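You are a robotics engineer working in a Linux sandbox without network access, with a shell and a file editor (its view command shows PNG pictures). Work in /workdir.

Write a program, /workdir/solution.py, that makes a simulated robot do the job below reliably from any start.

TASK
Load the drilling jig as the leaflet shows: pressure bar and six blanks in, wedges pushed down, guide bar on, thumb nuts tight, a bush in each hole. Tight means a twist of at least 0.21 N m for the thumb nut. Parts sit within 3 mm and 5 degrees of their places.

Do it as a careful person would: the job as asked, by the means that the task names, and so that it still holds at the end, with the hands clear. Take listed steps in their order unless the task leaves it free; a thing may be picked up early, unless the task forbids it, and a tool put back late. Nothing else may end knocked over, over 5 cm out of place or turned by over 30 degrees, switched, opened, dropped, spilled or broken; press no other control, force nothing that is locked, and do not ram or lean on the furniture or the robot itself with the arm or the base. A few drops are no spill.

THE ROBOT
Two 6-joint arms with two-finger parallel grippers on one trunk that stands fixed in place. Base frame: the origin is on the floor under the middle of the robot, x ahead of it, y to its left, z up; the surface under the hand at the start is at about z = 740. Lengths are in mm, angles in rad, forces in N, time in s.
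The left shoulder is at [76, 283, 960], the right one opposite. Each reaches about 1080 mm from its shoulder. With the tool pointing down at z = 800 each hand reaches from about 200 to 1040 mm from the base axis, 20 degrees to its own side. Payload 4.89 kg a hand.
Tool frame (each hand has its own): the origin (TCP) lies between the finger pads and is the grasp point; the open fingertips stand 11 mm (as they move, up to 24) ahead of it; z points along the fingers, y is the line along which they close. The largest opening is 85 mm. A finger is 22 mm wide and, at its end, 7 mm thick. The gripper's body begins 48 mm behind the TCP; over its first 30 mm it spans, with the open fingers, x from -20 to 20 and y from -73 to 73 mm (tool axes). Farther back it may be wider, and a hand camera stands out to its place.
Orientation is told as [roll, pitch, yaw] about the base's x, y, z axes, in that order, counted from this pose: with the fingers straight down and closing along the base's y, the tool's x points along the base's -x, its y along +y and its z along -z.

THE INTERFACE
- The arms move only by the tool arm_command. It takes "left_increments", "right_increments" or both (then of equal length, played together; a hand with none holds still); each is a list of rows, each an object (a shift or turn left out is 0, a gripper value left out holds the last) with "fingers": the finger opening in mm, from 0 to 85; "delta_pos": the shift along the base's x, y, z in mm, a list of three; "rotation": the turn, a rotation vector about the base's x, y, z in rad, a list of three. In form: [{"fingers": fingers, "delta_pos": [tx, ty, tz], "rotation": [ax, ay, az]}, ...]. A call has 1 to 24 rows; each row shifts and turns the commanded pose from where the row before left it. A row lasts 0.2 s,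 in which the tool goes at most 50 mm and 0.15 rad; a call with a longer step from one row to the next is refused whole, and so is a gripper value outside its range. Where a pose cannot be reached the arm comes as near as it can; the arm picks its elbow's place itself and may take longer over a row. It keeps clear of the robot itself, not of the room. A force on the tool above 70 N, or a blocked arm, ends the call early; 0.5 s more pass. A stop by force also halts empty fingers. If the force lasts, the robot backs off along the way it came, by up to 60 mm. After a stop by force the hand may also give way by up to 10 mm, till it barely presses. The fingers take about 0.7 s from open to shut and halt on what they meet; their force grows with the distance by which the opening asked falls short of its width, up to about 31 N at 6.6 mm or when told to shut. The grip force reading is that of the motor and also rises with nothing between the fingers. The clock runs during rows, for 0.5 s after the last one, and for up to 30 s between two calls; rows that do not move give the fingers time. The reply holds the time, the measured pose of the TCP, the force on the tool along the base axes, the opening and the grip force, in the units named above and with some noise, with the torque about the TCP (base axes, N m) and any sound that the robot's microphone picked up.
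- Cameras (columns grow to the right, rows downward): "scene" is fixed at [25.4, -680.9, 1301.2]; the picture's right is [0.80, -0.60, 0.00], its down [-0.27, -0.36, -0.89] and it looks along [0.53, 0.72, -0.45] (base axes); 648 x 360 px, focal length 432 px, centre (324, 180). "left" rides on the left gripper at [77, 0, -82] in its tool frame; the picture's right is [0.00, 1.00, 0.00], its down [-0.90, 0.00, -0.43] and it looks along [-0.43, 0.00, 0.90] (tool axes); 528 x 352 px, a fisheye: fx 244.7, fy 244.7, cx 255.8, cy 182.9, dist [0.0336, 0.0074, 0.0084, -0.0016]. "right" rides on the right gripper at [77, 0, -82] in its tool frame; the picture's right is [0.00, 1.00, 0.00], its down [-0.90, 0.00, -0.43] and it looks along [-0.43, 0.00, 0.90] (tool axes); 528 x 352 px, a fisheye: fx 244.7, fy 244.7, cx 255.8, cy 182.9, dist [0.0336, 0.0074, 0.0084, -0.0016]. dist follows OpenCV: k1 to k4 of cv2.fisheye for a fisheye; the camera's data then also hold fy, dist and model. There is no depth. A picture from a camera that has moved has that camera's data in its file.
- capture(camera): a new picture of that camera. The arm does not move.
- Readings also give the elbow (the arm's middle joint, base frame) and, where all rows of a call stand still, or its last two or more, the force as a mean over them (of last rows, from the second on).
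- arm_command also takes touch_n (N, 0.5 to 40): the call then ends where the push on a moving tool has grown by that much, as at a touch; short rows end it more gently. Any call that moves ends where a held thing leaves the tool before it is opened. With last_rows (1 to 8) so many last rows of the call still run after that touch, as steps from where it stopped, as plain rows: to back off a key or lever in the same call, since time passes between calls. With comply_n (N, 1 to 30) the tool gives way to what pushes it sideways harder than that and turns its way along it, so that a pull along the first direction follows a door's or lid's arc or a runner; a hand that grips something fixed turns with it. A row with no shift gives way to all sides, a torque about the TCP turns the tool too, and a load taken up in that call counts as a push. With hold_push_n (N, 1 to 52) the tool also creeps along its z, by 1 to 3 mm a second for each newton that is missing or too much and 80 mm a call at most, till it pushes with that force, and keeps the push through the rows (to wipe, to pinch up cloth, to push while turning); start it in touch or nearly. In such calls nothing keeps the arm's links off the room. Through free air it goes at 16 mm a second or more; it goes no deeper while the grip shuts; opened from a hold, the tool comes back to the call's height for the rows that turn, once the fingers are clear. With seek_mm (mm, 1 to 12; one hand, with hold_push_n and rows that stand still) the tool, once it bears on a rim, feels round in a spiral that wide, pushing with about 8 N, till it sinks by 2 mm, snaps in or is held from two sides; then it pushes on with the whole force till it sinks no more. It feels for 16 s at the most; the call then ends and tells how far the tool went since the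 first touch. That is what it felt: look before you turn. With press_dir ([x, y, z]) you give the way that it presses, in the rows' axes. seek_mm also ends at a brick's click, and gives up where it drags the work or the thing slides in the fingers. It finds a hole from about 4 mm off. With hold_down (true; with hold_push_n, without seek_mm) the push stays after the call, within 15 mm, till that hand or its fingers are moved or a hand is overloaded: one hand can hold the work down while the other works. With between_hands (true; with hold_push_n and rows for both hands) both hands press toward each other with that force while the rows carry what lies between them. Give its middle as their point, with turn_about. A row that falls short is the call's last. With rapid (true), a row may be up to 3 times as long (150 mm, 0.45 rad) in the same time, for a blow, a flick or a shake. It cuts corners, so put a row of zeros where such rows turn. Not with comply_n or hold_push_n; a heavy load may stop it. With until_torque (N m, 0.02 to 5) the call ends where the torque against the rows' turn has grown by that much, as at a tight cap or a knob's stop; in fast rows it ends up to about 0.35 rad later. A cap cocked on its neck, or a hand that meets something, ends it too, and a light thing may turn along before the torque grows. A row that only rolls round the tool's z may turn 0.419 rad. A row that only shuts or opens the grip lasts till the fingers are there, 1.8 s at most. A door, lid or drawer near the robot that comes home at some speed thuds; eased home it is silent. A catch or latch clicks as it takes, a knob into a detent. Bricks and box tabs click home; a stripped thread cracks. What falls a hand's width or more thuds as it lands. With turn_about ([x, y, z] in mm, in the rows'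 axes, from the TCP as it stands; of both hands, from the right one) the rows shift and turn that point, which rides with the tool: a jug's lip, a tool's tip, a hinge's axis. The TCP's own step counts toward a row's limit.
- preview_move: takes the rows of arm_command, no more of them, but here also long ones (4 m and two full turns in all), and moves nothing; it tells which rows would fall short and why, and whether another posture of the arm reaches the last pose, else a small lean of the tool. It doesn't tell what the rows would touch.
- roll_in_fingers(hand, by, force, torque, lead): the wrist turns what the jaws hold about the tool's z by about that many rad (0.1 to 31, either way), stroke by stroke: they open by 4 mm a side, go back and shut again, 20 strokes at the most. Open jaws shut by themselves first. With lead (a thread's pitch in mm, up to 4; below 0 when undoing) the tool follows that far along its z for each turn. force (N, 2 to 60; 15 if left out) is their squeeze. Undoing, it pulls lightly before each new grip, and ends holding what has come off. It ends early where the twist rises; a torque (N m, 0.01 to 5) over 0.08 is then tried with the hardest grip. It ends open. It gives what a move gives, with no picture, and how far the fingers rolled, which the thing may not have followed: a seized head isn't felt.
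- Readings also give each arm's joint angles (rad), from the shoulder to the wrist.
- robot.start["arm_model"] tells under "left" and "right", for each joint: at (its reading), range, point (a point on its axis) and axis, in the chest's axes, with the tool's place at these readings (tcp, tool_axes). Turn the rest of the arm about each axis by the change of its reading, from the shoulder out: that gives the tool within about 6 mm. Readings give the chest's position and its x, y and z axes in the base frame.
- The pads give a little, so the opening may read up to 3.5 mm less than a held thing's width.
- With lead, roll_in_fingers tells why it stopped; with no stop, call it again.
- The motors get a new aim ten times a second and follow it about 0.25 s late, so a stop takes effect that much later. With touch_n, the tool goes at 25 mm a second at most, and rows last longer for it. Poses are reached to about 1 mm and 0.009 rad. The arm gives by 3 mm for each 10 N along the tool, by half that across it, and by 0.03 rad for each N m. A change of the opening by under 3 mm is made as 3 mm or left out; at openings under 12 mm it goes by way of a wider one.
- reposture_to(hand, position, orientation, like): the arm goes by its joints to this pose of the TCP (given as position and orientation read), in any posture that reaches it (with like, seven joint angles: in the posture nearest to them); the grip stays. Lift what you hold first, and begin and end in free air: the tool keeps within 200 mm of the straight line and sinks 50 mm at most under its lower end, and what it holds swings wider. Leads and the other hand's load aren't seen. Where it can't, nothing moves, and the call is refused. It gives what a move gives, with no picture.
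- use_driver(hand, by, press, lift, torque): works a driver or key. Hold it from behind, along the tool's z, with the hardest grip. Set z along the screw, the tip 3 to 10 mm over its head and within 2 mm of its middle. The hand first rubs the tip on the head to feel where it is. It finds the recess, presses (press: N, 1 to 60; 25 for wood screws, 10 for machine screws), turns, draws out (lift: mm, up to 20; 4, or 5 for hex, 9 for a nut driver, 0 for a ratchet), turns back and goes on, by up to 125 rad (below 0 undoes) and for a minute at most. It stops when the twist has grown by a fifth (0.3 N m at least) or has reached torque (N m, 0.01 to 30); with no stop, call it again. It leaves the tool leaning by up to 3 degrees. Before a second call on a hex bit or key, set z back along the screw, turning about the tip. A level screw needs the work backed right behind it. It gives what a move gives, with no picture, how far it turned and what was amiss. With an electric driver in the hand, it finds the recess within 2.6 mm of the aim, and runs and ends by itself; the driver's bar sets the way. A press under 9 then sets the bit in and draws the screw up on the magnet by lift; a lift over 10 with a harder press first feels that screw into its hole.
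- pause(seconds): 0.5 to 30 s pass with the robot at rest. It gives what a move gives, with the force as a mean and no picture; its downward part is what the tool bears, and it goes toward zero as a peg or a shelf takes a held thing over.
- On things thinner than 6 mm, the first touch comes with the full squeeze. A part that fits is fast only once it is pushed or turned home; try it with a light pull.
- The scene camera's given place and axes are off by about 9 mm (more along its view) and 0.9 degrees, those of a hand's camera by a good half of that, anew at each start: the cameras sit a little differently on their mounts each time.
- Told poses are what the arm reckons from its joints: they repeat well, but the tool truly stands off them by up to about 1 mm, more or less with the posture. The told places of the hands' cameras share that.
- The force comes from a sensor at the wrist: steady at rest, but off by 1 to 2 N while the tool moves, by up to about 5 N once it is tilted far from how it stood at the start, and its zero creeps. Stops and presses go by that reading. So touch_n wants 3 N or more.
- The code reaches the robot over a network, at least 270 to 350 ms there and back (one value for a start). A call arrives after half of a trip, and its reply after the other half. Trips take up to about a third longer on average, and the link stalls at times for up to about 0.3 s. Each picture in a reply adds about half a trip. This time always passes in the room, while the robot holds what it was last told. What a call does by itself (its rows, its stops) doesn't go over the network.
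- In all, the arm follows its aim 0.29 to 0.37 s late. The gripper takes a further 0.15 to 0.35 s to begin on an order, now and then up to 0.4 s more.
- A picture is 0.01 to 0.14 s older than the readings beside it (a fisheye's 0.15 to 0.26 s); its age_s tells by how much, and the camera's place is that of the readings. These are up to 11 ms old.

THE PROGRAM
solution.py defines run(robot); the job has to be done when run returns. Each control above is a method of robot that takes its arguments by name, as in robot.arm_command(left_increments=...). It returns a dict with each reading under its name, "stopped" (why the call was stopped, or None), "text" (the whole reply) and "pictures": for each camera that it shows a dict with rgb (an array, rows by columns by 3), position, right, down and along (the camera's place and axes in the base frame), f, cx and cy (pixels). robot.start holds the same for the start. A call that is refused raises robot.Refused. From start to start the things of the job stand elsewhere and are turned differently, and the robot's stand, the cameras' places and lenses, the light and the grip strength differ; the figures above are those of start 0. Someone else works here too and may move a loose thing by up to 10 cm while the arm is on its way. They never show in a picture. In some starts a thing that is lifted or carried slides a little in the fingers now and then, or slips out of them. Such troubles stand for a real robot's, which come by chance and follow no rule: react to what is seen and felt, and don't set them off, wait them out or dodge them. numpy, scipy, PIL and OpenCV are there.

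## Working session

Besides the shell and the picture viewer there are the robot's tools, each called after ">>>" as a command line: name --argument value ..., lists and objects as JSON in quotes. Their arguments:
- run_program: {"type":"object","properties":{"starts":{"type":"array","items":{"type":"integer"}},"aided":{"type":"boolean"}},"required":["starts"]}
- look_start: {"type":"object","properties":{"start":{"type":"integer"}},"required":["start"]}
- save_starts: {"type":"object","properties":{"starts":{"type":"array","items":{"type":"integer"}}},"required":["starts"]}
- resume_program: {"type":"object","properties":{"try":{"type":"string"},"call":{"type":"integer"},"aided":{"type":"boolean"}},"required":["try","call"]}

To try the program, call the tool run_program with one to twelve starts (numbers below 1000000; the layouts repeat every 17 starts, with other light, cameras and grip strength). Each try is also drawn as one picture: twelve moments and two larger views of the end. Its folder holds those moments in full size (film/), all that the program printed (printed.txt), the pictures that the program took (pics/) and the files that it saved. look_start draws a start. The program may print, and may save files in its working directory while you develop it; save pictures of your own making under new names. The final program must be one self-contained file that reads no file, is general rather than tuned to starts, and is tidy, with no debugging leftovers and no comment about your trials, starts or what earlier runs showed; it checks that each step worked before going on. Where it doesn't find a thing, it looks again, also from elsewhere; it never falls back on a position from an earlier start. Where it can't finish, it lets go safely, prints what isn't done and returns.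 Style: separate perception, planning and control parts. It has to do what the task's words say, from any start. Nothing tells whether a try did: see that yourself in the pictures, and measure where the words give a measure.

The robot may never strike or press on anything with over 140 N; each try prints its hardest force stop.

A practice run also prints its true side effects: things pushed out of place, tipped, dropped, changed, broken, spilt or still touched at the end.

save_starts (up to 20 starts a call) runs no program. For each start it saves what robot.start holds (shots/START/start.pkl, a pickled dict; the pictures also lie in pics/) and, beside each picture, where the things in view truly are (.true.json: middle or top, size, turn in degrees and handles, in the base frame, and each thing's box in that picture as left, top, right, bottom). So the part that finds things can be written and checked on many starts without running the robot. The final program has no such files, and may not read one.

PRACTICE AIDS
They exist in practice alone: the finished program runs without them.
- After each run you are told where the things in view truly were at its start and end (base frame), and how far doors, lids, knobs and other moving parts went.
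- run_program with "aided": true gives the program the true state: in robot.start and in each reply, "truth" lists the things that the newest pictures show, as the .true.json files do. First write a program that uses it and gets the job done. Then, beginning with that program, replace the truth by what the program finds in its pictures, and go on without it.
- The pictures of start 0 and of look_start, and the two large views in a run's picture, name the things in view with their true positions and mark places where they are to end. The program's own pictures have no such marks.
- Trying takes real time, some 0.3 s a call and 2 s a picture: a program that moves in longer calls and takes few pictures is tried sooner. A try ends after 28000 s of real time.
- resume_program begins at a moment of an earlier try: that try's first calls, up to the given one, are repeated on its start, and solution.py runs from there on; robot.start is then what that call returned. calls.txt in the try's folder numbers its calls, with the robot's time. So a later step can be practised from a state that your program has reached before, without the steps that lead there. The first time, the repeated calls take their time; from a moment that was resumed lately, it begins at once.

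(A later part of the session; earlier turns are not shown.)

```bash
cd /workdir; wc -l src/*.py dev/*.py; cat dev/build.sh; cat src/1_geometry.py src/2_models.py
```

```text
   196 src/1_geometry.py
   178 src/2_models.py
   253 src/3_views.py
   143 src/4_finding.py
   228 src/5_planning.py
   105 src/6_control.py
   350 src/7_job.py
    28 dev/base0.py
    46 dev/base1.py
    15 dev/ex1.py
    23 dev/ex10.py
    22 dev/ex11.py
    14 dev/ex12.py
     8 dev/ex13.py
    51 dev/ex2.py
    28 dev/ex3.py
    17 dev/ex4.py
    17 dev/ex5.py
     8 dev/ex6.py
    16 dev/ex7.py
    19 dev/ex8.py
    11 dev/ex9.py
    68 dev/hooks.py
    20 dev/jigm.py
    36 dev/lib.py
   138 dev/meas.py
    15 dev/mont.py
    20 dev/t1.py
    27 dev/t2.py
    16 dev/t3.py
    23 dev/t4.py
    48 dev/t5.py
    14 dev/t6.py
    19 dev/t7.py
  2220 total
#!/bin/bash
# build.sh final | dev [extra.py]
cd /workdir
cat src/[0-9]_*.py > solution.py
if [ "$1" = dev ]; then cat dev/hooks.py ${2:-} >> solution.py; fi
python3 -m py_compile solution.py && wc -l solution.py
"""Load the drilling jig: pressure bar, blanks, wedges, guide bar, thumb nuts and bushes.

Sections: geometry, the things of the job, perception, planning, control, the job.
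Lengths are in mm, angles in rad, forces in N; a pose is a 4 x 4 matrix in the base frame.
"""
import itertools
from collections import namedtuple
from dataclasses import dataclass, field, replace
from functools import cached_property, lru_cache

import cv2
import numpy as np
from scipy.spatial.transform import Rotation


class Trouble(Exception):
    """A step did not work."""


# ======================================================================================
# Geometry
# ======================================================================================

def frame(axes=np.eye(3), position=(0, 0, 0)):
    pose = np.eye(4)
    pose[:3, :3], pose[:3, 3] = axes, position
    return pose


def shift(x=0.0, y=0.0, z=0.0):
    return frame(position=(x, y, z))


def turn(x=0.0, y=0.0, z=0.0):
    """The pose of a rotation vector."""
    return twisted((0, 0, 0, x, y, z))


def inverse(pose):
    return frame(pose[:3, :3].T, -pose[:3, :3].T @ pose[:3, 3])


def carry(pose, points):
    return np.asarray(points, float) @ pose[:3, :3].T + pose[:3, 3]


def rotation_vector(axes):
    return Rotation.from_matrix(axes).as_rotvec()


def twisted(twist):
    """The pose of a shift (twist[:3]) and a rotation vector (twist[3:])."""
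    return frame(cv2.Rodrigues(np.array(twist[3:], float))[0], twist[:3])


def nudge(pose, twist, about):
    """The pose shifted and turned by a twist, in and about the frame `about`."""
    return about @ twisted(twist) @ inverse(about) @ pose


def unit(vectors):
    return vectors / (np.linalg.norm(vectors, axis=-1, keepdims=True) + 1e-12)


def angle_between(a, b):
    return float(np.arccos(np.clip(unit(np.asarray(a, float)) @ unit(np.asarray(b, float)), -1, 1)))


def wrap(angle):
    return (angle + np.pi) % (2 * np.pi) - np.pi


# A convex piece spans two rings of corners. Its style tells which edges show: all of them
# ("flat"), the rims and the outline ("round"), or only the upper rim ("hole").
Piece = namedtuple("Piece", "low high style", defaults=["flat"])


def rectangle(xs, ys, z):
    (x0, x1), (y0, y1) = sorted(xs), sorted(ys)
    return np.array([[x0, y0, z], [x1, y0, z], [x1, y1, z], [x0, y1, z]], float)


def ring(radius, z, x=0.0, y=0.0, corners=24):
    angles = (np.arange(corners) + 0.5) * 2 * np.pi / corners
    return np.c_[x + radius * np.cos(angles), y + radius * np.sin(angles), np.full(corners, z)]


def box(xs, ys, zs):
    return Piece(rectangle(xs, ys, zs[0]), rectangle(xs, ys, zs[1]))


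def drum(radius, zs, x=0.0, y=0.0):
    return Piece(ring(radius, zs[0], x, y), ring(radius, zs[1], x, y), "round")


def hole(radius, z, x=0.0, y=0.0):
    """The rim of a hole in a level face; a face at z <= 0 looks down."""
    lift = 0.01 if z > 0 else -0.01
    return Piece(ring(radius, z - lift, x, y), ring(radius, z + lift, x, y), "hole")


def _spread(start, end, step):
    """Fractions that put points about `step` apart between two points."""
    count = max(1, int(round(np.linalg.norm(end - start) / step)))
    return (np.arange(count)[:, None] + 0.5) / count


def _plane(corners, inside):
    middle = corners.mean(0)
    normal = unit(np.cross(corners - middle, np.roll(corners, -1, 0) - middle).sum(0))
    normal *= np.sign(normal @ (middle - inside))
    return np.r_[normal, normal @ middle]


class Shape:
    """A solid of convex pieces, with points spread along its edges and over its faces."""

    def __init__(self, pieces, step=1.5):
        self.pieces, self.step = pieces, step
        self.solids = [piece for piece in pieces if piece.style != "hole"]
        self.corners = np.vstack([np.vstack(piece[:2]) for piece in pieces])
        self.middle = (self.corners.min(0) + self.corners.max(0)) / 2
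        self.size = np.ptp(self.corners, axis=0)
        self.radius = np.linalg.norm(self.corners - self.middle, axis=1).max()
        self.faces = [self._faces(piece) for piece in self.solids]
        self.planes = np.vstack(self.faces)
        self.first_plane = np.cumsum([0] + [len(faces) for faces in self.faces[:-1]])

    @staticmethod
    def _faces(piece):
        """The planes of a piece: its two caps, then its sides."""
        low, high = piece[:2]
        sides = np.stack([low, np.roll(low, -1, 0), np.roll(high, -1, 0), high], 1)
        inside = (low.mean(0) + high.mean(0)) / 2
        return np.array([_plane(corners, inside) for corners in [low, high, *sides]])

    @cached_property
    def edges(self):
        """Edge points: place, direction, the two faces that meet there, and whether it is smooth."""
        rows = []
        for piece in self.pieces:
            (low, high, style), faces = piece, self._faces(piece)
            for i in range(len(low)):
                side, before = faces[2 + i], faces[2 + (i - 1) % len(low)]
                j = (i + 1) % len(low)
                lines = [(high[i], high[j], faces[1], faces[1] if style == "hole" else side, False)]
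                if style != "hole":
                    lines += [(low[i], low[j], faces[0], side, False),
                              (low[i], high[i], side, before, style == "round")]
                for start, end, *meeting in lines:
                    rows += [(start + t * (end - start), unit(end - start), *meeting)
                             for t in _spread(start, end, self.step)]
        return [np.array(column) for column in zip(*rows)]

    @cached_property
    def skin(self):
        """Points on the faces, with their outward normals."""
        points, normals = [], []
        for (low, high, _), faces in zip(self.solids, self.faces):
            for i in range(len(low)):
                j = (i + 1) % len(low)
                patches = [(low[i], low[j], low.mean(0), low.mean(0), faces[0]),
                           (high[i], high[j], high.mean(0), high.mean(0), faces[1]),
                           (low[i], low[j], high[i], high[j], faces[2 + i])]
                for a, b, c, d, plane in patches:
                    for t in _spread((a + b) / 2, (c + d) / 2, 2 * self.step):
                        start, end = a + t * (c - a), b + t * (d - b)
                        points.append(start + _spread(start, end, 2 * self.step) * (end - start))
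                        normals.append(np.tile(plane[:3], (len(points[-1]), 1)))
        return np.vstack(points), np.vstack(normals)

    @cached_property
    def cloud(self):
        """Points all over it."""
        return np.vstack([self.corners, self.edges[0][~self.edges[4]], self.skin[0]])

    def hides(self, points, eye):
        """Which points the solid hides from the eye (both in its own frame)."""
        hidden = np.zeros(len(points), bool)
        sight = points - eye
        along = np.clip(sight @ (self.middle - eye) / (sight ** 2).sum(1), 0, 1)
        near = np.linalg.norm(eye + along[:, None] * sight - self.middle, axis=1) < self.radius
        if near.any():
            normals, offsets = self.planes[:, :3], self.planes[:, 3] - 0.15
            at_eye, at_point = normals @ eye - offsets, points[near] @ normals.T - offsets
            crossing = at_eye / (at_eye - at_point + 1e-12)
            enter = np.where(at_eye > 0, np.where(at_point > 0, 2, crossing), 0)
            leave = np.where((at_point > 0) & (at_eye <= 0), crossing, 1)
            hidden[near] = (np.maximum.reduceat(enter, self.first_plane, 1)
                            < np.minimum.reduceat(leave, self.first_plane, 1)).any(1)
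        return hidden

    def distance(self, points):
        """How far points (in the solid's frame) lie outside it, at the least."""
        heights = points @ self.planes[:, :3].T - self.planes[:, 3]
        return np.maximum.reduceat(heights, self.first_plane, 1).min(1)


# ======================================================================================
# The things of the job
# ======================================================================================

TABLE = 740.0                       # about the height of the bench
BENCH = ((290, 1000), (-600, 480))  # the part of the bench on which the job's things may lie

# The jig's frame lies on the bench midway between the studs: x along the row of pockets,
# y toward the back wall. A part's frame lies in the middle of its foot as it sits in the jig.
FLOOR, POST_TOP, STUD_TOP = 20.0, 140.4, 165.0
POCKETS = (-85, -51, -17, 17, 51, 85)
STUDS = (-135.1, 135.1)
NOTCHES = (-51, 51)
GUIDE_TOP = POST_TOP + 16
SHANK = 15.5
SLOTS, SLOT_FLOOR = list(itertools.product((-28, 28), (-72, -24, 24, 72))), 6.0
BOARD_HOLES = list(itertools.product((-50, 0, 50), (-25, 25)))


def _jig():
    pieces = [box((-157.5, 157.5), (-68.1, 39.7), (0, FLOOR)), box((-112, 112), (11.5, 31.5), (FLOOR, 80))]
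    for side, stud, notch in zip((-1, 1), STUDS, NOTCHES):
        pieces += [box((121.3 * side, 148.6 * side), (-16, 15.6), (FLOOR, POST_TOP)),
                   drum(4, (POST_TOP, STUD_TOP), stud),
                   box((108.5 * side, 119.4 * side), (-41, -9), (FLOOR, 49.5)),
                   box((notch - 23.8, notch - 13.2), (-60.7, -34.2), (FLOOR, 69.5)),
                   box((notch + 13.2, notch + 23.8), (-60.7, -34.2), (FLOOR, 69.5)),
                   Piece(rectangle((notch - 13.2, notch + 13.2), (-60.7, -36), FLOOR),
                         rectangle((notch - 13.2, notch + 13.2), (-60.7, -41.2), 69.5))]
    for x in range(-102, 103, 34):
        pieces += [box((x - 8.9, x + 8.9), (-8.8, 11.5), (FLOOR, 48)),
                   Piece(rectangle((x - 8.9, x + 8.9), (-8.8, 11.5), 48),
                         rectangle((x - 6.9, x + 6.9), (-8.8, 11.5), 50))]
    return Shape(pieces, step=3)


def fingertip(opening):
    """How far the fingertips stand ahead of the TCP."""
    return np.sqrt(57.5 ** 2 - (opening / 2 - 5.7) ** 2) - 33


@lru_cache(maxsize=None)
def fingers(opening):
    """The fingers with their linkage, in the tool's frame."""
    inner, tip, knuckle = opening / 2, fingertip(opening), 64.5 + 0.11 * opening
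    pieces = [box((-20, 20), (-38, 38), (-70, -49))]
    for side in (-1, 1):
        def section(x, near, far, z):
            return rectangle((-x, x), (side * near, side * far), z)
        pieces += [Piece(section(11, inner, inner + 7.5, tip - 38), section(11, inner, inner + 7.5, tip)),
                   Piece(section(11, inner, inner + 15, tip - 38), section(11, inner, inner + 14.5, tip - 8)),
                   Piece(section(14, inner, inner + 32, tip - 56), section(14, inner, inner + 32, tip - 37)),
                   Piece(section(20, 2, knuckle, -68), section(20, inner, inner + 32, tip - 46)),
                   Piece(section(20, 2, knuckle, -80), section(20, 2, knuckle, -68))]
    return Shape(pieces, step=3.5)


PALM = Shape([box((-17, 17), (-64, 64), (-100, -80)), box((-22, 22), (-42, 42), (-105, -70)),
              box((38, 100), (-18, 18), (-130, -75)), box((-56, -30), (-20, 20), (-120, -75)),
              drum(39, (-200, -100)), drum(48, (-310, -195))], step=6)
WRIST = Shape([box((40, 160), (-190, 190), (-55, 55))], step=10)

# A colour is a range of redness, blueness and brightness, each against the bench (View.tints).
GREEN = ((-1, -0.24), (-0.1, 0.25), (-3, 0.3))
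ORANGE = ((0.2, 2), (-1, -0.05), (-3, 1))
SILVER = ((-0.3, -0.07), (0.06, 0.5), (-0.3, 2))
STEEL = ((-0.3, -0.06), (0.06, 0.5), (-3, 0.1))
BRASS = ((-0.25, 0.6), (-3, -0.18), (-2, 1))
PALE = ((-0.25, 0.1), (-0.25, 0.15), (0.12, 2))
BROWN = ((0.05, 0.6), (-0.3, 0.15), (-3, -0.2))
DARK = ((-0.12, 0.25), (-0.2, 0.15), (-3, -0.35))

UPRIGHT, UPSIDE_DOWN = np.eye(4), turn(x=np.pi)
ON_X_FACE, ON_Y_FACE = turn(y=np.pi / 2), turn(x=np.pi / 2)


@dataclass(frozen=True, eq=False)
class Kind:
    """A sort of thing.

    `rests` are the ways in which it can lie, and turned by `period` it looks the same. It is found
    by the colour and outline of its `marks`, or else of its whole shape, `sink` under their top.
    A `plain` one has that colour on all sides.
    """
    name: str
    shape: Shape
    colour: tuple
    rests: tuple = (UPRIGHT,)
    period: float = np.pi
    marks: Shape = None
    sink: float = 0.0
    plain: bool = False

    def resting(self, rest, x=0.0, y=0.0, yaw=0.0, height=TABLE):
        """Its pose with the middle over (x, y), lying on a level surface."""
        middle, lowest = carry(rest, self.shape.middle), carry(rest, self.shape.corners)[:, 2].min()
        return shift(x, y, height) @ turn(z=yaw) @ shift(-middle[0], -middle[1], -lowest) @ rest


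JIG = Kind("jig", _jig(), GREEN, marks=Shape([box((-157.5, 157.5), (-68.1, 39.7), (0, FLOOR))]))
LEAFLET = Kind("leaflet", Shape([Piece(rectangle((0, 280), (-213.5, 213.5), 0),
                                       rectangle((139, 141), (-213.5, 213.5), 277))], step=5),
               SILVER, marks=Shape([box((0, 24), (-213.5, 213.5), (0, 1))]))
RACK = Kind("rack", Shape([box((-52, 52), (-98, 98), (0, 31))], step=3), PALE,
            marks=Shape([box((x - 7.5, x + 7.5), (y - 11.5, y + 11.5), (0, 120 + SLOT_FLOOR)) for x, y in SLOTS]))
BOARD = Kind("bush board", Shape([box((-68, 68), (-42, 42), (0, 18))]
                                 + [hole(6.9, 18, *place) for place in BOARD_HOLES], step=2),
             DARK, marks=Shape([drum(6.9, (0, 18), *place) for place in BOARD_HOLES]))
BAR = Kind("pressure bar", Shape([box((-107.5, 107.5), (-9, 9), (0, 50))], step=2), ORANGE, (UPRIGHT, ON_Y_FACE),
           plain=True)
BLANK = Kind("blank", Shape([box((-7.5, 7.5), (-11.5, 11.5), (0, 120))]), PALE, (UPRIGHT, ON_X_FACE, ON_Y_FACE))
WEDGE = Kind("wedge", Shape([Piece(rectangle((-12.5, 12.5), (-3.85, 3.85), 0), rectangle((-12.5, 12.5), (-8, 8), 80))]),
             BROWN, (ON_X_FACE, turn(x=np.pi / 2 - 0.052)))
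GUIDE = Kind("guide bar", Shape([box((-152, 152), (-15, 15), (0, 16))]
                                + [hole(6.25, z, x) for x in POCKETS for z in (0, 16)]
                                + [hole(4.45, z, x) for x in STUDS for z in (0, 16)], step=2),
             SILVER, (UPRIGHT, ON_Y_FACE), plain=True)
NUT = Kind("thumb nut", Shape([drum(9.5, (0, 8)), Piece(ring(16.1, 8, corners=8), ring(16.1, 20, corners=8)),
                               hole(4.4, 0), hole(4.4, 20)], step=1),
           STEEL, (UPRIGHT, UPSIDE_DOWN, ON_Y_FACE), np.pi / 4, sink=2, plain=True)
BUSH = Kind("bush", Shape([drum(6, (0, SHANK)), drum(9, (SHANK, 26)), hole(4.25, 0), hole(4.25, 26)], step=1),
            BRASS, (UPRIGHT, UPSIDE_DOWN, turn(x=np.radians(77))), 0.0, sink=6, plain=True)


@dataclass(eq=False)
class Body:
    """One thing, and where it was last seen."""
    kind: Kind
    pose: np.ndarray
    score: float = 0.0

    @property
    def upright(self):
        return self.pose[2, 2] > 0.95

    @property
    def shape(self):
        return self.kind.shape

    @property
    def middle(self):
        return carry(self.pose, self.shape.middle)

    def reversed(self):
        """The same thing, turned the other way round on the spot."""
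        pivot = carry(self.pose, (self.kind.marks or self.shape).middle)
        return Body(self.kind, nudge(self.pose, (0, 0, 0, 0, 0, np.pi), shift(*pivot)))

    def distance(self, points):
        return self.shape.distance(carry(inverse(self.pose), points))


@dataclass(frozen=True, eq=False)
class Seat:
    """Where a part goes, in the jig's frame.

    It is brought to `entry` above that, and counts as put in once it is `slack` above it or less.
    """
    kind: Kind
    x: float
    y: float
    z: float
    entry: float
    slack: float = 3.0

    def pose(self, jig):
        return jig.pose @ shift(self.x, self.y, self.z)


BAR_SEAT = Seat(BAR, 0, -23.5, FLOOR, 62, slack=6)
BLANK_SEATS = [Seat(BLANK, x, -1.2, FLOOR, 72, slack=6) for x in POCKETS[::-1]]
WEDGE_SEATS = [Seat(WEDGE, x, -36.3, FLOOR + 6, 56, slack=20) for x in NOTCHES[::-1]]
GUIDE_SEAT = Seat(GUIDE, 0, 0, POST_TOP, 37)
NUT_SEATS = [Seat(NUT, x, 0, GUIDE_TOP, 22, slack=10) for x in STUDS]
BUSH_SEATS = [Seat(BUSH, x, 0, GUIDE_TOP - SHANK, 28) for x in POCKETS]
SEATS = [BAR_SEAT, *BLANK_SEATS, *WEDGE_SEATS, GUIDE_SEAT, *NUT_SEATS, *BUSH_SEATS]
```

```bash
cd /workdir; cat src/3_views.py src/4_finding.py
```

```text
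# ======================================================================================
# Perception: pictures, and shapes fitted to their edges
# ======================================================================================

SCATTER = np.vstack([np.zeros(12), np.random.default_rng(0).normal(size=(1500, 12))])


def told_pose(picture):
    axes = np.array([picture["right"], picture["down"], picture["along"]]).T
    return frame(Rotation.from_matrix(axes).as_matrix(), picture["position"])


def sample(image, pixels, interpolation=cv2.INTER_LINEAR):
    pixels = pixels.astype(np.float32)
    return cv2.remap(image, pixels[..., 0], pixels[..., 1], interpolation)


def level_grid(area, pitch, height):
    xs, ys = np.meshgrid(*(np.arange(low, high, pitch) for low, high in area))
    return np.dstack([xs, ys, np.full(xs.shape, height)])


def edge_field(image, floor):
    """Edges as vectors of the doubled angle: about 1 long where the slope is well over `floor`."""
    across, down = (np.atleast_3d(cv2.Scharr(image, cv2.CV_32F, *order)) / 32 for order in ((1, 0), (0, 1)))
    xx, yy, xy = ((a * b).mean(2) for a, b in ((across, across), (down, down), (across, down)))
    return np.dstack([xx - yy, 2 * xy]) / (xx + yy + floor ** 2)[..., None]


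def doubled(normals):
    x, y = normals[..., 0], normals[..., 1]
    return np.stack([x * x - y * y, 2 * x * y], -1)


class Camera:
    """A hand's camera: where it is told to sit on the tool, and how far it truly sits off that."""

    def __init__(self, picture, tool):
        self.mount = inverse(tool) @ told_pose(picture)
        self.error = np.eye(4)
        self.calibrated = False
        self.bench_tint = None


class View:
    """One picture of a hand's fisheye camera."""

    def __init__(self, picture, camera, opening):
        self.camera, self.opening, self.told = camera, opening, told_pose(picture)
        self.tool = self.told @ inverse(camera.mount)
        self.focal = np.array([picture["f"], picture["fy"]])
        self.centre = np.array([picture["cx"], picture["cy"]]) - 0.5
        self.bend = np.r_[1, picture["dist"]][::-1]
        self.rgb = picture["rgb"]
        self.image = cv2.GaussianBlur(self.rgb.astype(np.float32) / 255, (0, 0), 0.7)
        self.light, self.colours = self.image ** 2.2, {}
        self.mask_hand()

    @property
    def pose(self):
        return self.told @ self.camera.error

    def pixels(self, points):
        """Where points of the camera's frame show."""
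        off_axis = np.hypot(points[..., 0], points[..., 1]) + 1e-9
        angle = np.minimum(np.arctan2(off_axis, points[..., 2]), 1.6)
        reach = angle * np.polyval(self.bend, angle ** 2) / off_axis
        return points[..., :2] * reach[..., None] * self.focal + self.centre

    def project(self, points):
        return self.pixels(carry(inverse(self.pose), points))

    def silhouette(self, shape, pose):
        """The pixels that a shape covers."""
        mask, relative = np.zeros(self.rgb.shape[:2], np.uint8), inverse(self.pose) @ pose
        for low, high, _ in shape.solids:
            points = carry(relative, np.linspace(low, high, 5).reshape(-1, 3))
            cv2.fillConvexPoly(mask, cv2.convexHull(np.rint(self.pixels(points)).astype(np.int32)), 1)
        return mask

    def mask_hand(self):
        """Marks the pixels that show the room, not the hand or the lens's rim."""
        hand = self.silhouette(fingers(round(self.opening)), self.tool)
        margin = 5 if self.camera.calibrated else 20
        rows, columns = np.indices(hand.shape)
        clear = ((cv2.distanceTransform(1 - hand, cv2.DIST_L2, 3) > margin)
                 & (np.hypot(columns - self.centre[0], rows - self.centre[1]) < 255))
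        self.clear = np.pad(clear[4:-4, 4:-4], 4).astype(np.uint8)

    def shows(self, pixels):
        columns, rows = np.clip(np.rint(pixels), 0, np.array(self.clear.shape[::-1]) - 1).astype(int).T
        return self.clear[rows, columns] > 0

    @cached_property
    def grain(self):
        """The slope that grain and texture give in this picture."""
        slope = np.hypot(*np.gradient(self.image.mean(2)))
        return max(float(np.median(slope[self.clear > 0])), 0.002)

    @cached_property
    def edges(self):
        return edge_field(self.image, 3 * self.grain)

    @cached_property
    def tints(self):
        """Redness, blueness and brightness of each pixel, as logarithms over those of the bench."""
        red, green, blue = np.moveaxis(np.log(self.image + 0.03), 2, 0)
        tints = np.dstack([red - green, blue - green, (red + green + blue) / 3])
        spots = self.project(level_grid(BENCH, 10, TABLE).reshape(-1, 3))
        seen = sample(tints, spots[None, self.shows(spots)])[0]
        if self.camera.bench_tint is None:
            self.camera.bench_tint = np.median(seen[:, :2], axis=0)
        bench = seen[np.argsort(np.linalg.norm(seen[:, :2] - self.camera.bench_tint, axis=1))[:len(seen) // 4 + 1]]
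        return (tints - np.r_[self.camera.bench_tint, np.median(bench[:, 2])]).astype(np.float32)

    def coloured(self, colour):
        """How surely each pixel has this colour."""
        if colour not in self.colours:
            low, high = np.array(colour, np.float32).T
            inside = np.minimum(self.tints - low, high - self.tints) / np.float32((0.08, 0.08, 0.15))
            self.colours[colour] = np.clip(inside.min(2) + 0.5, 0, 1)
        return self.colours[colour]

    def unhidden(self, shape, relative, points, others):
        """Which points of a shape, posed relative to the camera, the picture shows."""
        in_camera = carry(relative, points)
        seen = self.shows(self.pixels(in_camera))
        for blocker, pose in [(shape, relative)] + [(body.shape, inverse(self.pose) @ body.pose) for body in others]:
            back = inverse(pose)
            seen[seen] = ~blocker.hides(carry(back, in_camera[seen]), back[:3, 3])
        return seen

    def outline(self, shape, relative, others):
        """The edge points of a shape that show, their normals in the picture, and their weights."""
        points, directions, face_a, face_b, smooth = shape.edges
        eye = inverse(relative)[:3, 3]
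        front_a, front_b = (face[:, :3] @ eye > face[:, 3] for face in (face_a, face_b))
        chosen = np.flatnonzero(np.where(smooth, front_a ^ front_b, front_a | front_b))
        chosen = chosen[self.unhidden(shape, relative, points[chosen], others)]
        points = points[chosen]
        steps = (self.pixels(carry(relative, points + shape.step * directions[chosen]))
                 - self.pixels(carry(relative, points)))
        return points, unit(steps[:, ::-1] * (-1, 1)), np.minimum(np.linalg.norm(steps, axis=1) / 3, 1)

    def surface(self, shape, relative, others):
        """Some points of a shape's faces that show, more of them where these face the camera."""
        points, normals = shape.skin
        facing = (unit(inverse(relative)[:3, 3] - points) * normals).sum(1)
        points = points[facing > np.linspace(0.1, 1, 7)[np.arange(len(points)) % 7]]
        points = points[::1 + len(points) // 120]
        return points[self.unhidden(shape, relative, points, others)]

    def nearest_edges(self, pixels, normals, reach):
        """How far along its normal each pixel's nearest clear edge lies, and how clear that is."""
        offsets = np.arange(-reach - 1, reach + 1.01, 0.5)
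        along = normals[:, None, ::-1] * (1, -1)
        lines = pixels[:, None] + normals[:, None] * offsets[:, None]
        profiles = sum(sample(self.light, lines + side * along, cv2.INTER_CUBIC) for side in (-1, 0, 1)) / 3
        slopes = np.linalg.norm(profiles[:, 2:] - profiles[:, :-2], axis=2) / np.sqrt(3)
        before, slope, after, offsets = slopes[:, :-2], slopes[:, 1:-1], slopes[:, 2:], offsets[2:-2]
        tone = np.maximum(profiles[:, 2:-2].mean(2), 0.02) ** 0.55
        clarity = np.minimum(slope / (2.2 * tone * 8 * self.grain), 1)
        merit = (slope >= before) * (slope > after) * (clarity > 0.2) * clarity
        best = np.arange(len(pixels)), (merit * np.exp(-(offsets / reach) ** 2)).argmax(1)
        fraction = (before - after)[best] / np.minimum((before - 2 * slope + after)[best], -1e-9)
        return offsets[best[1]] + 0.25 * np.clip(fraction, -1, 1), merit[best]


class EdgeFit:
    """Fits a thing to the edges of some views.

    `relative(values, view)` gives its pose in the view's camera; `doubt` tells how far from zero
    each of the values may be expected to lie; `others` are the bodies that may hide it.
    """

    def __init__(self, kind, views, relative, doubt, others=()):
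        self.kind, self.shape, self.views, self.relative, self.others = kind, kind.shape, views, relative, others
        self.doubt = np.array(doubt, float)
        self.steps = np.diag(self.doubt)[self.doubt > 0]
        self.state = np.zeros(len(self.steps))

    @property
    def values(self):
        return self.state @ self.steps

    def _outlines(self):
        for view in self.views:
            points, normals, weights = view.outline(self.shape, self.relative(self.values, view), self.others)
            if len(points) > 3:
                yield view, points, normals, weights

    def _motion(self, view, points):
        """Where the points show, and how that changes with the state."""
        places = [view.pixels(carry(self.relative(self.values + 1e-3 * step, view), points))
                  for step in [0, *self.steps]]
        return places[0], (np.stack(places[1:], -1) - places[0][..., None]) * 1e3

    def _colour_shares(self, tries):
        """How much of the surface has the thing's colour, for each of these changes of the state."""
        shares = [np.zeros((len(tries), 1))]
        for view in self.views:
            points = view.surface(self.shape, self.relative(self.values, view), self.others)
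            if len(points):
                pixels, motion = self._motion(view, points)
                shares.append(sample(view.coloured(self.kind.colour), pixels + np.moveaxis(motion @ tries.T, -1, 0)))
        return np.hstack(shares).mean(1)

    def search(self, spread=1.0):
        """Goes to the state, of many scattered about, that agrees best with edges and colour."""
        tries = SCATTER[:, :len(self.state)] * spread
        score, total = np.zeros(len(tries)), 1e-9
        for view, points, normals, weights in self._outlines():
            few = slice(None, None, 1 + len(points) // 150)
            pixels, motion = self._motion(view, points[few])
            blur = np.clip(0.12 * spread * np.linalg.norm(motion, axis=(1, 2)).mean(), 0.5, 4)
            field = sample(cv2.GaussianBlur(view.edges, (0, 0), blur), pixels + np.moveaxis(motion @ tries.T, -1, 0))
            score += (field * doubled(normals[few])).sum(2) @ weights[few] * few.step
            total += weights.sum()
        score /= total
        if self.kind.plain:
            score += 0.6 * self._colour_shares(tries)
        self.state += tries[np.argmax(score - 0.004 * ((self.state + tries) ** 2).sum(1))]
        return self

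    def refine(self, reaches=(3, 2, 1.5)):
        """Draws the outline onto the nearest edges, looking less far each time."""
        for reach in reaches:
            rows = []
            for view, points, normals, weights in self._outlines():
                pixels, motion = self._motion(view, points)
                offsets, clarity = view.nearest_edges(pixels, normals, reach)
                rows.append(((motion * normals[..., None]).sum(1), offsets, weights * clarity))
            if not rows:
                break
            slopes, offsets, weights = (np.concatenate(column) for column in zip(*rows))
            change = np.zeros(len(self.state))
            for _ in range(4):
                weighted = slopes.T * weights / (1 + ((offsets - slopes @ change) / (0.25 * reach)) ** 2)
                change = np.linalg.solve(weighted @ slopes + np.eye(len(change)), weighted @ offsets - self.state)
            self.state += change
        return self

    def support(self):
        """How well the views bear out the fit, from 0 to 1."""
        agreement, total = 0.0, 2.0
        for view, points, normals, weights in self._outlines():
            pixels = view.pixels(carry(self.relative(self.values, view), points))
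            agreement += (sample(view.edges, pixels[None])[0] * doubled(normals)).sum(1) @ weights
            total += weights.sum()
        share = self._colour_shares(np.zeros((1, len(self.state))))[0] if self.kind.plain else 1
        return float(agreement / total * min(0.3 + 1.4 * share, 1))


# ======================================================================================
# Perception: finding the things
# ======================================================================================

def chart(views, area, pitch, height, colour, known):
    """The views, less the known bodies, laid on a level plane. What lies in it stays sharp."""
    grid = level_grid(area, pitch, height)
    layers, weights = np.zeros(grid.shape, np.float32), np.full(grid.shape[:2], 0.02, np.float32)
    for view in views:
        pixels, sight = view.project(grid), view.pose[:3, 3] - grid
        steepness = np.maximum(unit(sight)[..., 2], 0).astype(np.float32)
        unknown = np.prod([view.clear] + [1 - view.silhouette(body.shape, body.pose) for body in known], 0, np.uint8)
        weight = sample(unknown, pixels, cv2.INTER_NEAREST) * steepness ** 4
        edges = edge_field(sample(view.image, pixels), 3 * view.grain)
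        layers += np.dstack([edges, sample(view.coloured(colour), pixels)]) * weight[..., None]
        weights += weight
    return cv2.GaussianBlur(layers / weights[..., None], (0, 0), 0.7)


def stencil(shape, pose, pitch):
    """What a chart holds round a shape that lies at its middle."""
    half, fine = int(shape.radius / pitch) + 6, 4
    canvas = np.zeros(((2 * half + 1) * fine,) * 2, np.float32)
    for low, high, style in shape.pieces:
        corners = (carry(pose, np.vstack([low, high]))[:, :2] / pitch + half + 0.5) * fine - 0.5
        if style != "hole" or abs(pose[2, 2]) > 0.9:
            cv2.fillConvexPoly(canvas, cv2.convexHull(np.rint(corners).astype(np.int32)), float(style != "hole"))
    inside = cv2.resize(canvas, None, fx=1 / fine, fy=1 / fine, interpolation=cv2.INTER_AREA)
    edges = edge_field(inside, 0.3)
    around = cv2.dilate(inside, np.ones((9, 9))) - cv2.dilate(inside, np.ones((3, 3)))
    return np.dstack([edges / np.linalg.norm(edges, axis=2).sum(), inside / inside.sum() - around / around.sum()]) / 2


def candidates(kind, rest, views, area, count, known):
    """The poses on the bench in which the views look most like the kind."""
    sought = replace(kind, shape=kind.marks or kind.shape)
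    corners = carry(sought.resting(rest), sought.shape.corners)
    reach = np.linalg.norm(corners[:, :2], axis=1).max()
    pitch, period = np.clip(reach / 40, 2, 4), kind.period if abs(rest[2, 2]) > 0.9 else 2 * np.pi
    layers = chart(views, area, pitch, corners[:, 2].max() - kind.sink, kind.colour, known)
    best, best_yaw = np.full(layers.shape[:2], -1.0), np.zeros(layers.shape[:2])
    for yaw in np.arange(0, period + 1e-9, min(2.5 * pitch / reach, 0.4)):
        pattern = stencil(sought.shape, sought.resting(rest, yaw=yaw), pitch)
        padded = cv2.copyMakeBorder(layers, *[len(pattern) // 2] * 4, cv2.BORDER_CONSTANT)
        likeness = cv2.matchTemplate(padded, pattern, cv2.TM_CCORR)
        best_yaw[likeness > best] = yaw
        best = np.maximum(best, likeness)
    found = []
    for _ in range(count):
        _, score, _, (column, row) = cv2.minMaxLoc(best)
        x, y = area[0][0] + column * pitch, area[1][0] + row * pitch
        found.append(Body(kind, sought.resting(rest, x, y, best_yaw[row, column]), score))
        covered = (column, row) + 1.6 * (carry(found[-1].pose, sought.shape.corners)[:, :2] - (x, y)) / pitch
        cv2.fillConvexPoly(best, cv2.convexHull(np.rint(covered).astype(np.int32)), -1)
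    return found


def find_fixture(kind, views, doubt, count=1, others=()):
    """The jig, the leaflet, the rack or the board, whichever way round it stands."""
    found = []
    for body in candidates(kind, UPRIGHT, views, BENCH, count, others):
        for start in (body, body.reversed()):
            fitted = fit_body(start, views, doubt, others)
            found.append(Body(kind, fitted.pose, (body.score + 2 * fitted.score) / 3))
    return max(found, key=lambda body: body.score)


def fit_body(body, views, doubt, others=(), axes=np.eye(3)):
    """Fits a body that stands in the room. `doubt` is for its shifts along and turns about `axes`."""
    about = frame(axes, body.middle)
    fit = EdgeFit(body.kind, views, lambda values, view: inverse(view.pose) @ nudge(body.pose, values, about),
                  doubt, others).search().search(0.3).refine()
    return Body(body.kind, nudge(body.pose, fit.values, about), fit.support())


def calibrate(camera, far, close, jig):
    """Corrects a camera's place on its hand by its views of the jig; gives the jig as it sees it."""
    start = shift(z=TABLE - jig.pose[2, 3]) @ jig.pose

    def relative(values, view):
        return inverse(view.told @ twisted(values[6:])) @ start @ twisted(values[:6])

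    fit = EdgeFit(JIG, far, relative, (8, 8, 0.3, 0.001, 0.001, 0.03, 5, 5, 8, 0.008, 0.008, 0.008))
    fit.search().search(0.4).refine((5, 3))
    fit.views = close
    fit.search(0.7).search(0.3).refine((6, 5, 4, 3))
    camera.error, camera.calibrated = twisted(fit.values[6:]), True
    fit.views = far + close
    for view in fit.views:
        view.mask_hand()
    fit.refine((3, 2, 2, 1.5))
    camera.error = twisted(fit.values[6:])
    return Body(JIG, start @ twisted(fit.values[:6]), fit.support())


def fit_held(part, held, view, others):
    """Fits a part between the pads, which let it slide and swing but not yaw or roll."""
    pads = shift(z=fingertip(view.opening) - 8)
    fit = EdgeFit(part.kind, [view], lambda values, view: inverse(view.pose) @ view.tool @ nudge(held, values, pads),
                  (1.5, 0.3, 2.0, 0.006, 0.025, 0.006), others).search(1.5).search(0.4).refine()
    return nudge(held, fit.values, pads), fit.support()


def flat_doubt(kind, pose, shift_doubt):
    """The doubt of a thing on a level surface: it may be shifted, and turned if that shows."""
    shows_turn = kind.period > 0 or abs(pose[2, 2]) < 0.9
    return shift_doubt, shift_doubt, 0, 0, 0, shows_turn * min(shift_doubt / kind.shape.radius, 0.25)


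def overlaps(body, others):
    """Whether the middle of the body lies in one of the others, or the middle of one in it."""
    return any(min(other.distance(body.middle[None])[0], body.distance(other.middle[None])[0]) < 1 for other in others)


def find_lying(kind, views, area, count, others):
    """Up to `count` parts of a kind that lie on the bench in any of their ways, the surest first."""
    seen = []
    for rest in kind.rests:
        for body in candidates(kind, rest, views, area, count + 2, others):
            if body.score > 0.2 and not overlaps(body, others):
                for start in [body] if abs(rest[2, 2]) > 0.9 else [body, body.reversed()]:
                    fitted = fit_body(start, views, flat_doubt(kind, body.pose, 2.5), others)
                    seen.append(Body(kind, fitted.pose, (body.score + 2 * fitted.score) / 3))
    found = []
    for body in sorted(seen, key=lambda body: -body.score):
        if body.score > 0.3 and not overlaps(body, found):
            found.append(body)
    return found[:count]


def find_racked(rack, views, others):
    """The blanks and wedges that stand in the rack's slots."""
    def standing(kind, x, y, neighbours):
        body = Body(kind, rack.pose @ shift(x, y, SLOT_FLOOR))
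        return fit_body(body, views, (0.7, 0.7, 0, 0, 0, 0.01), [rack, *neighbours, *others])

    found = []
    for _ in range(2):
        found = [max((standing(kind, *slot, found[:i] + found[i + 1:]) for kind in (BLANK, WEDGE)),
                     key=lambda body: body.score) for i, slot in enumerate(SLOTS)]
    return [body for body in found if body.score > 0.25]
```

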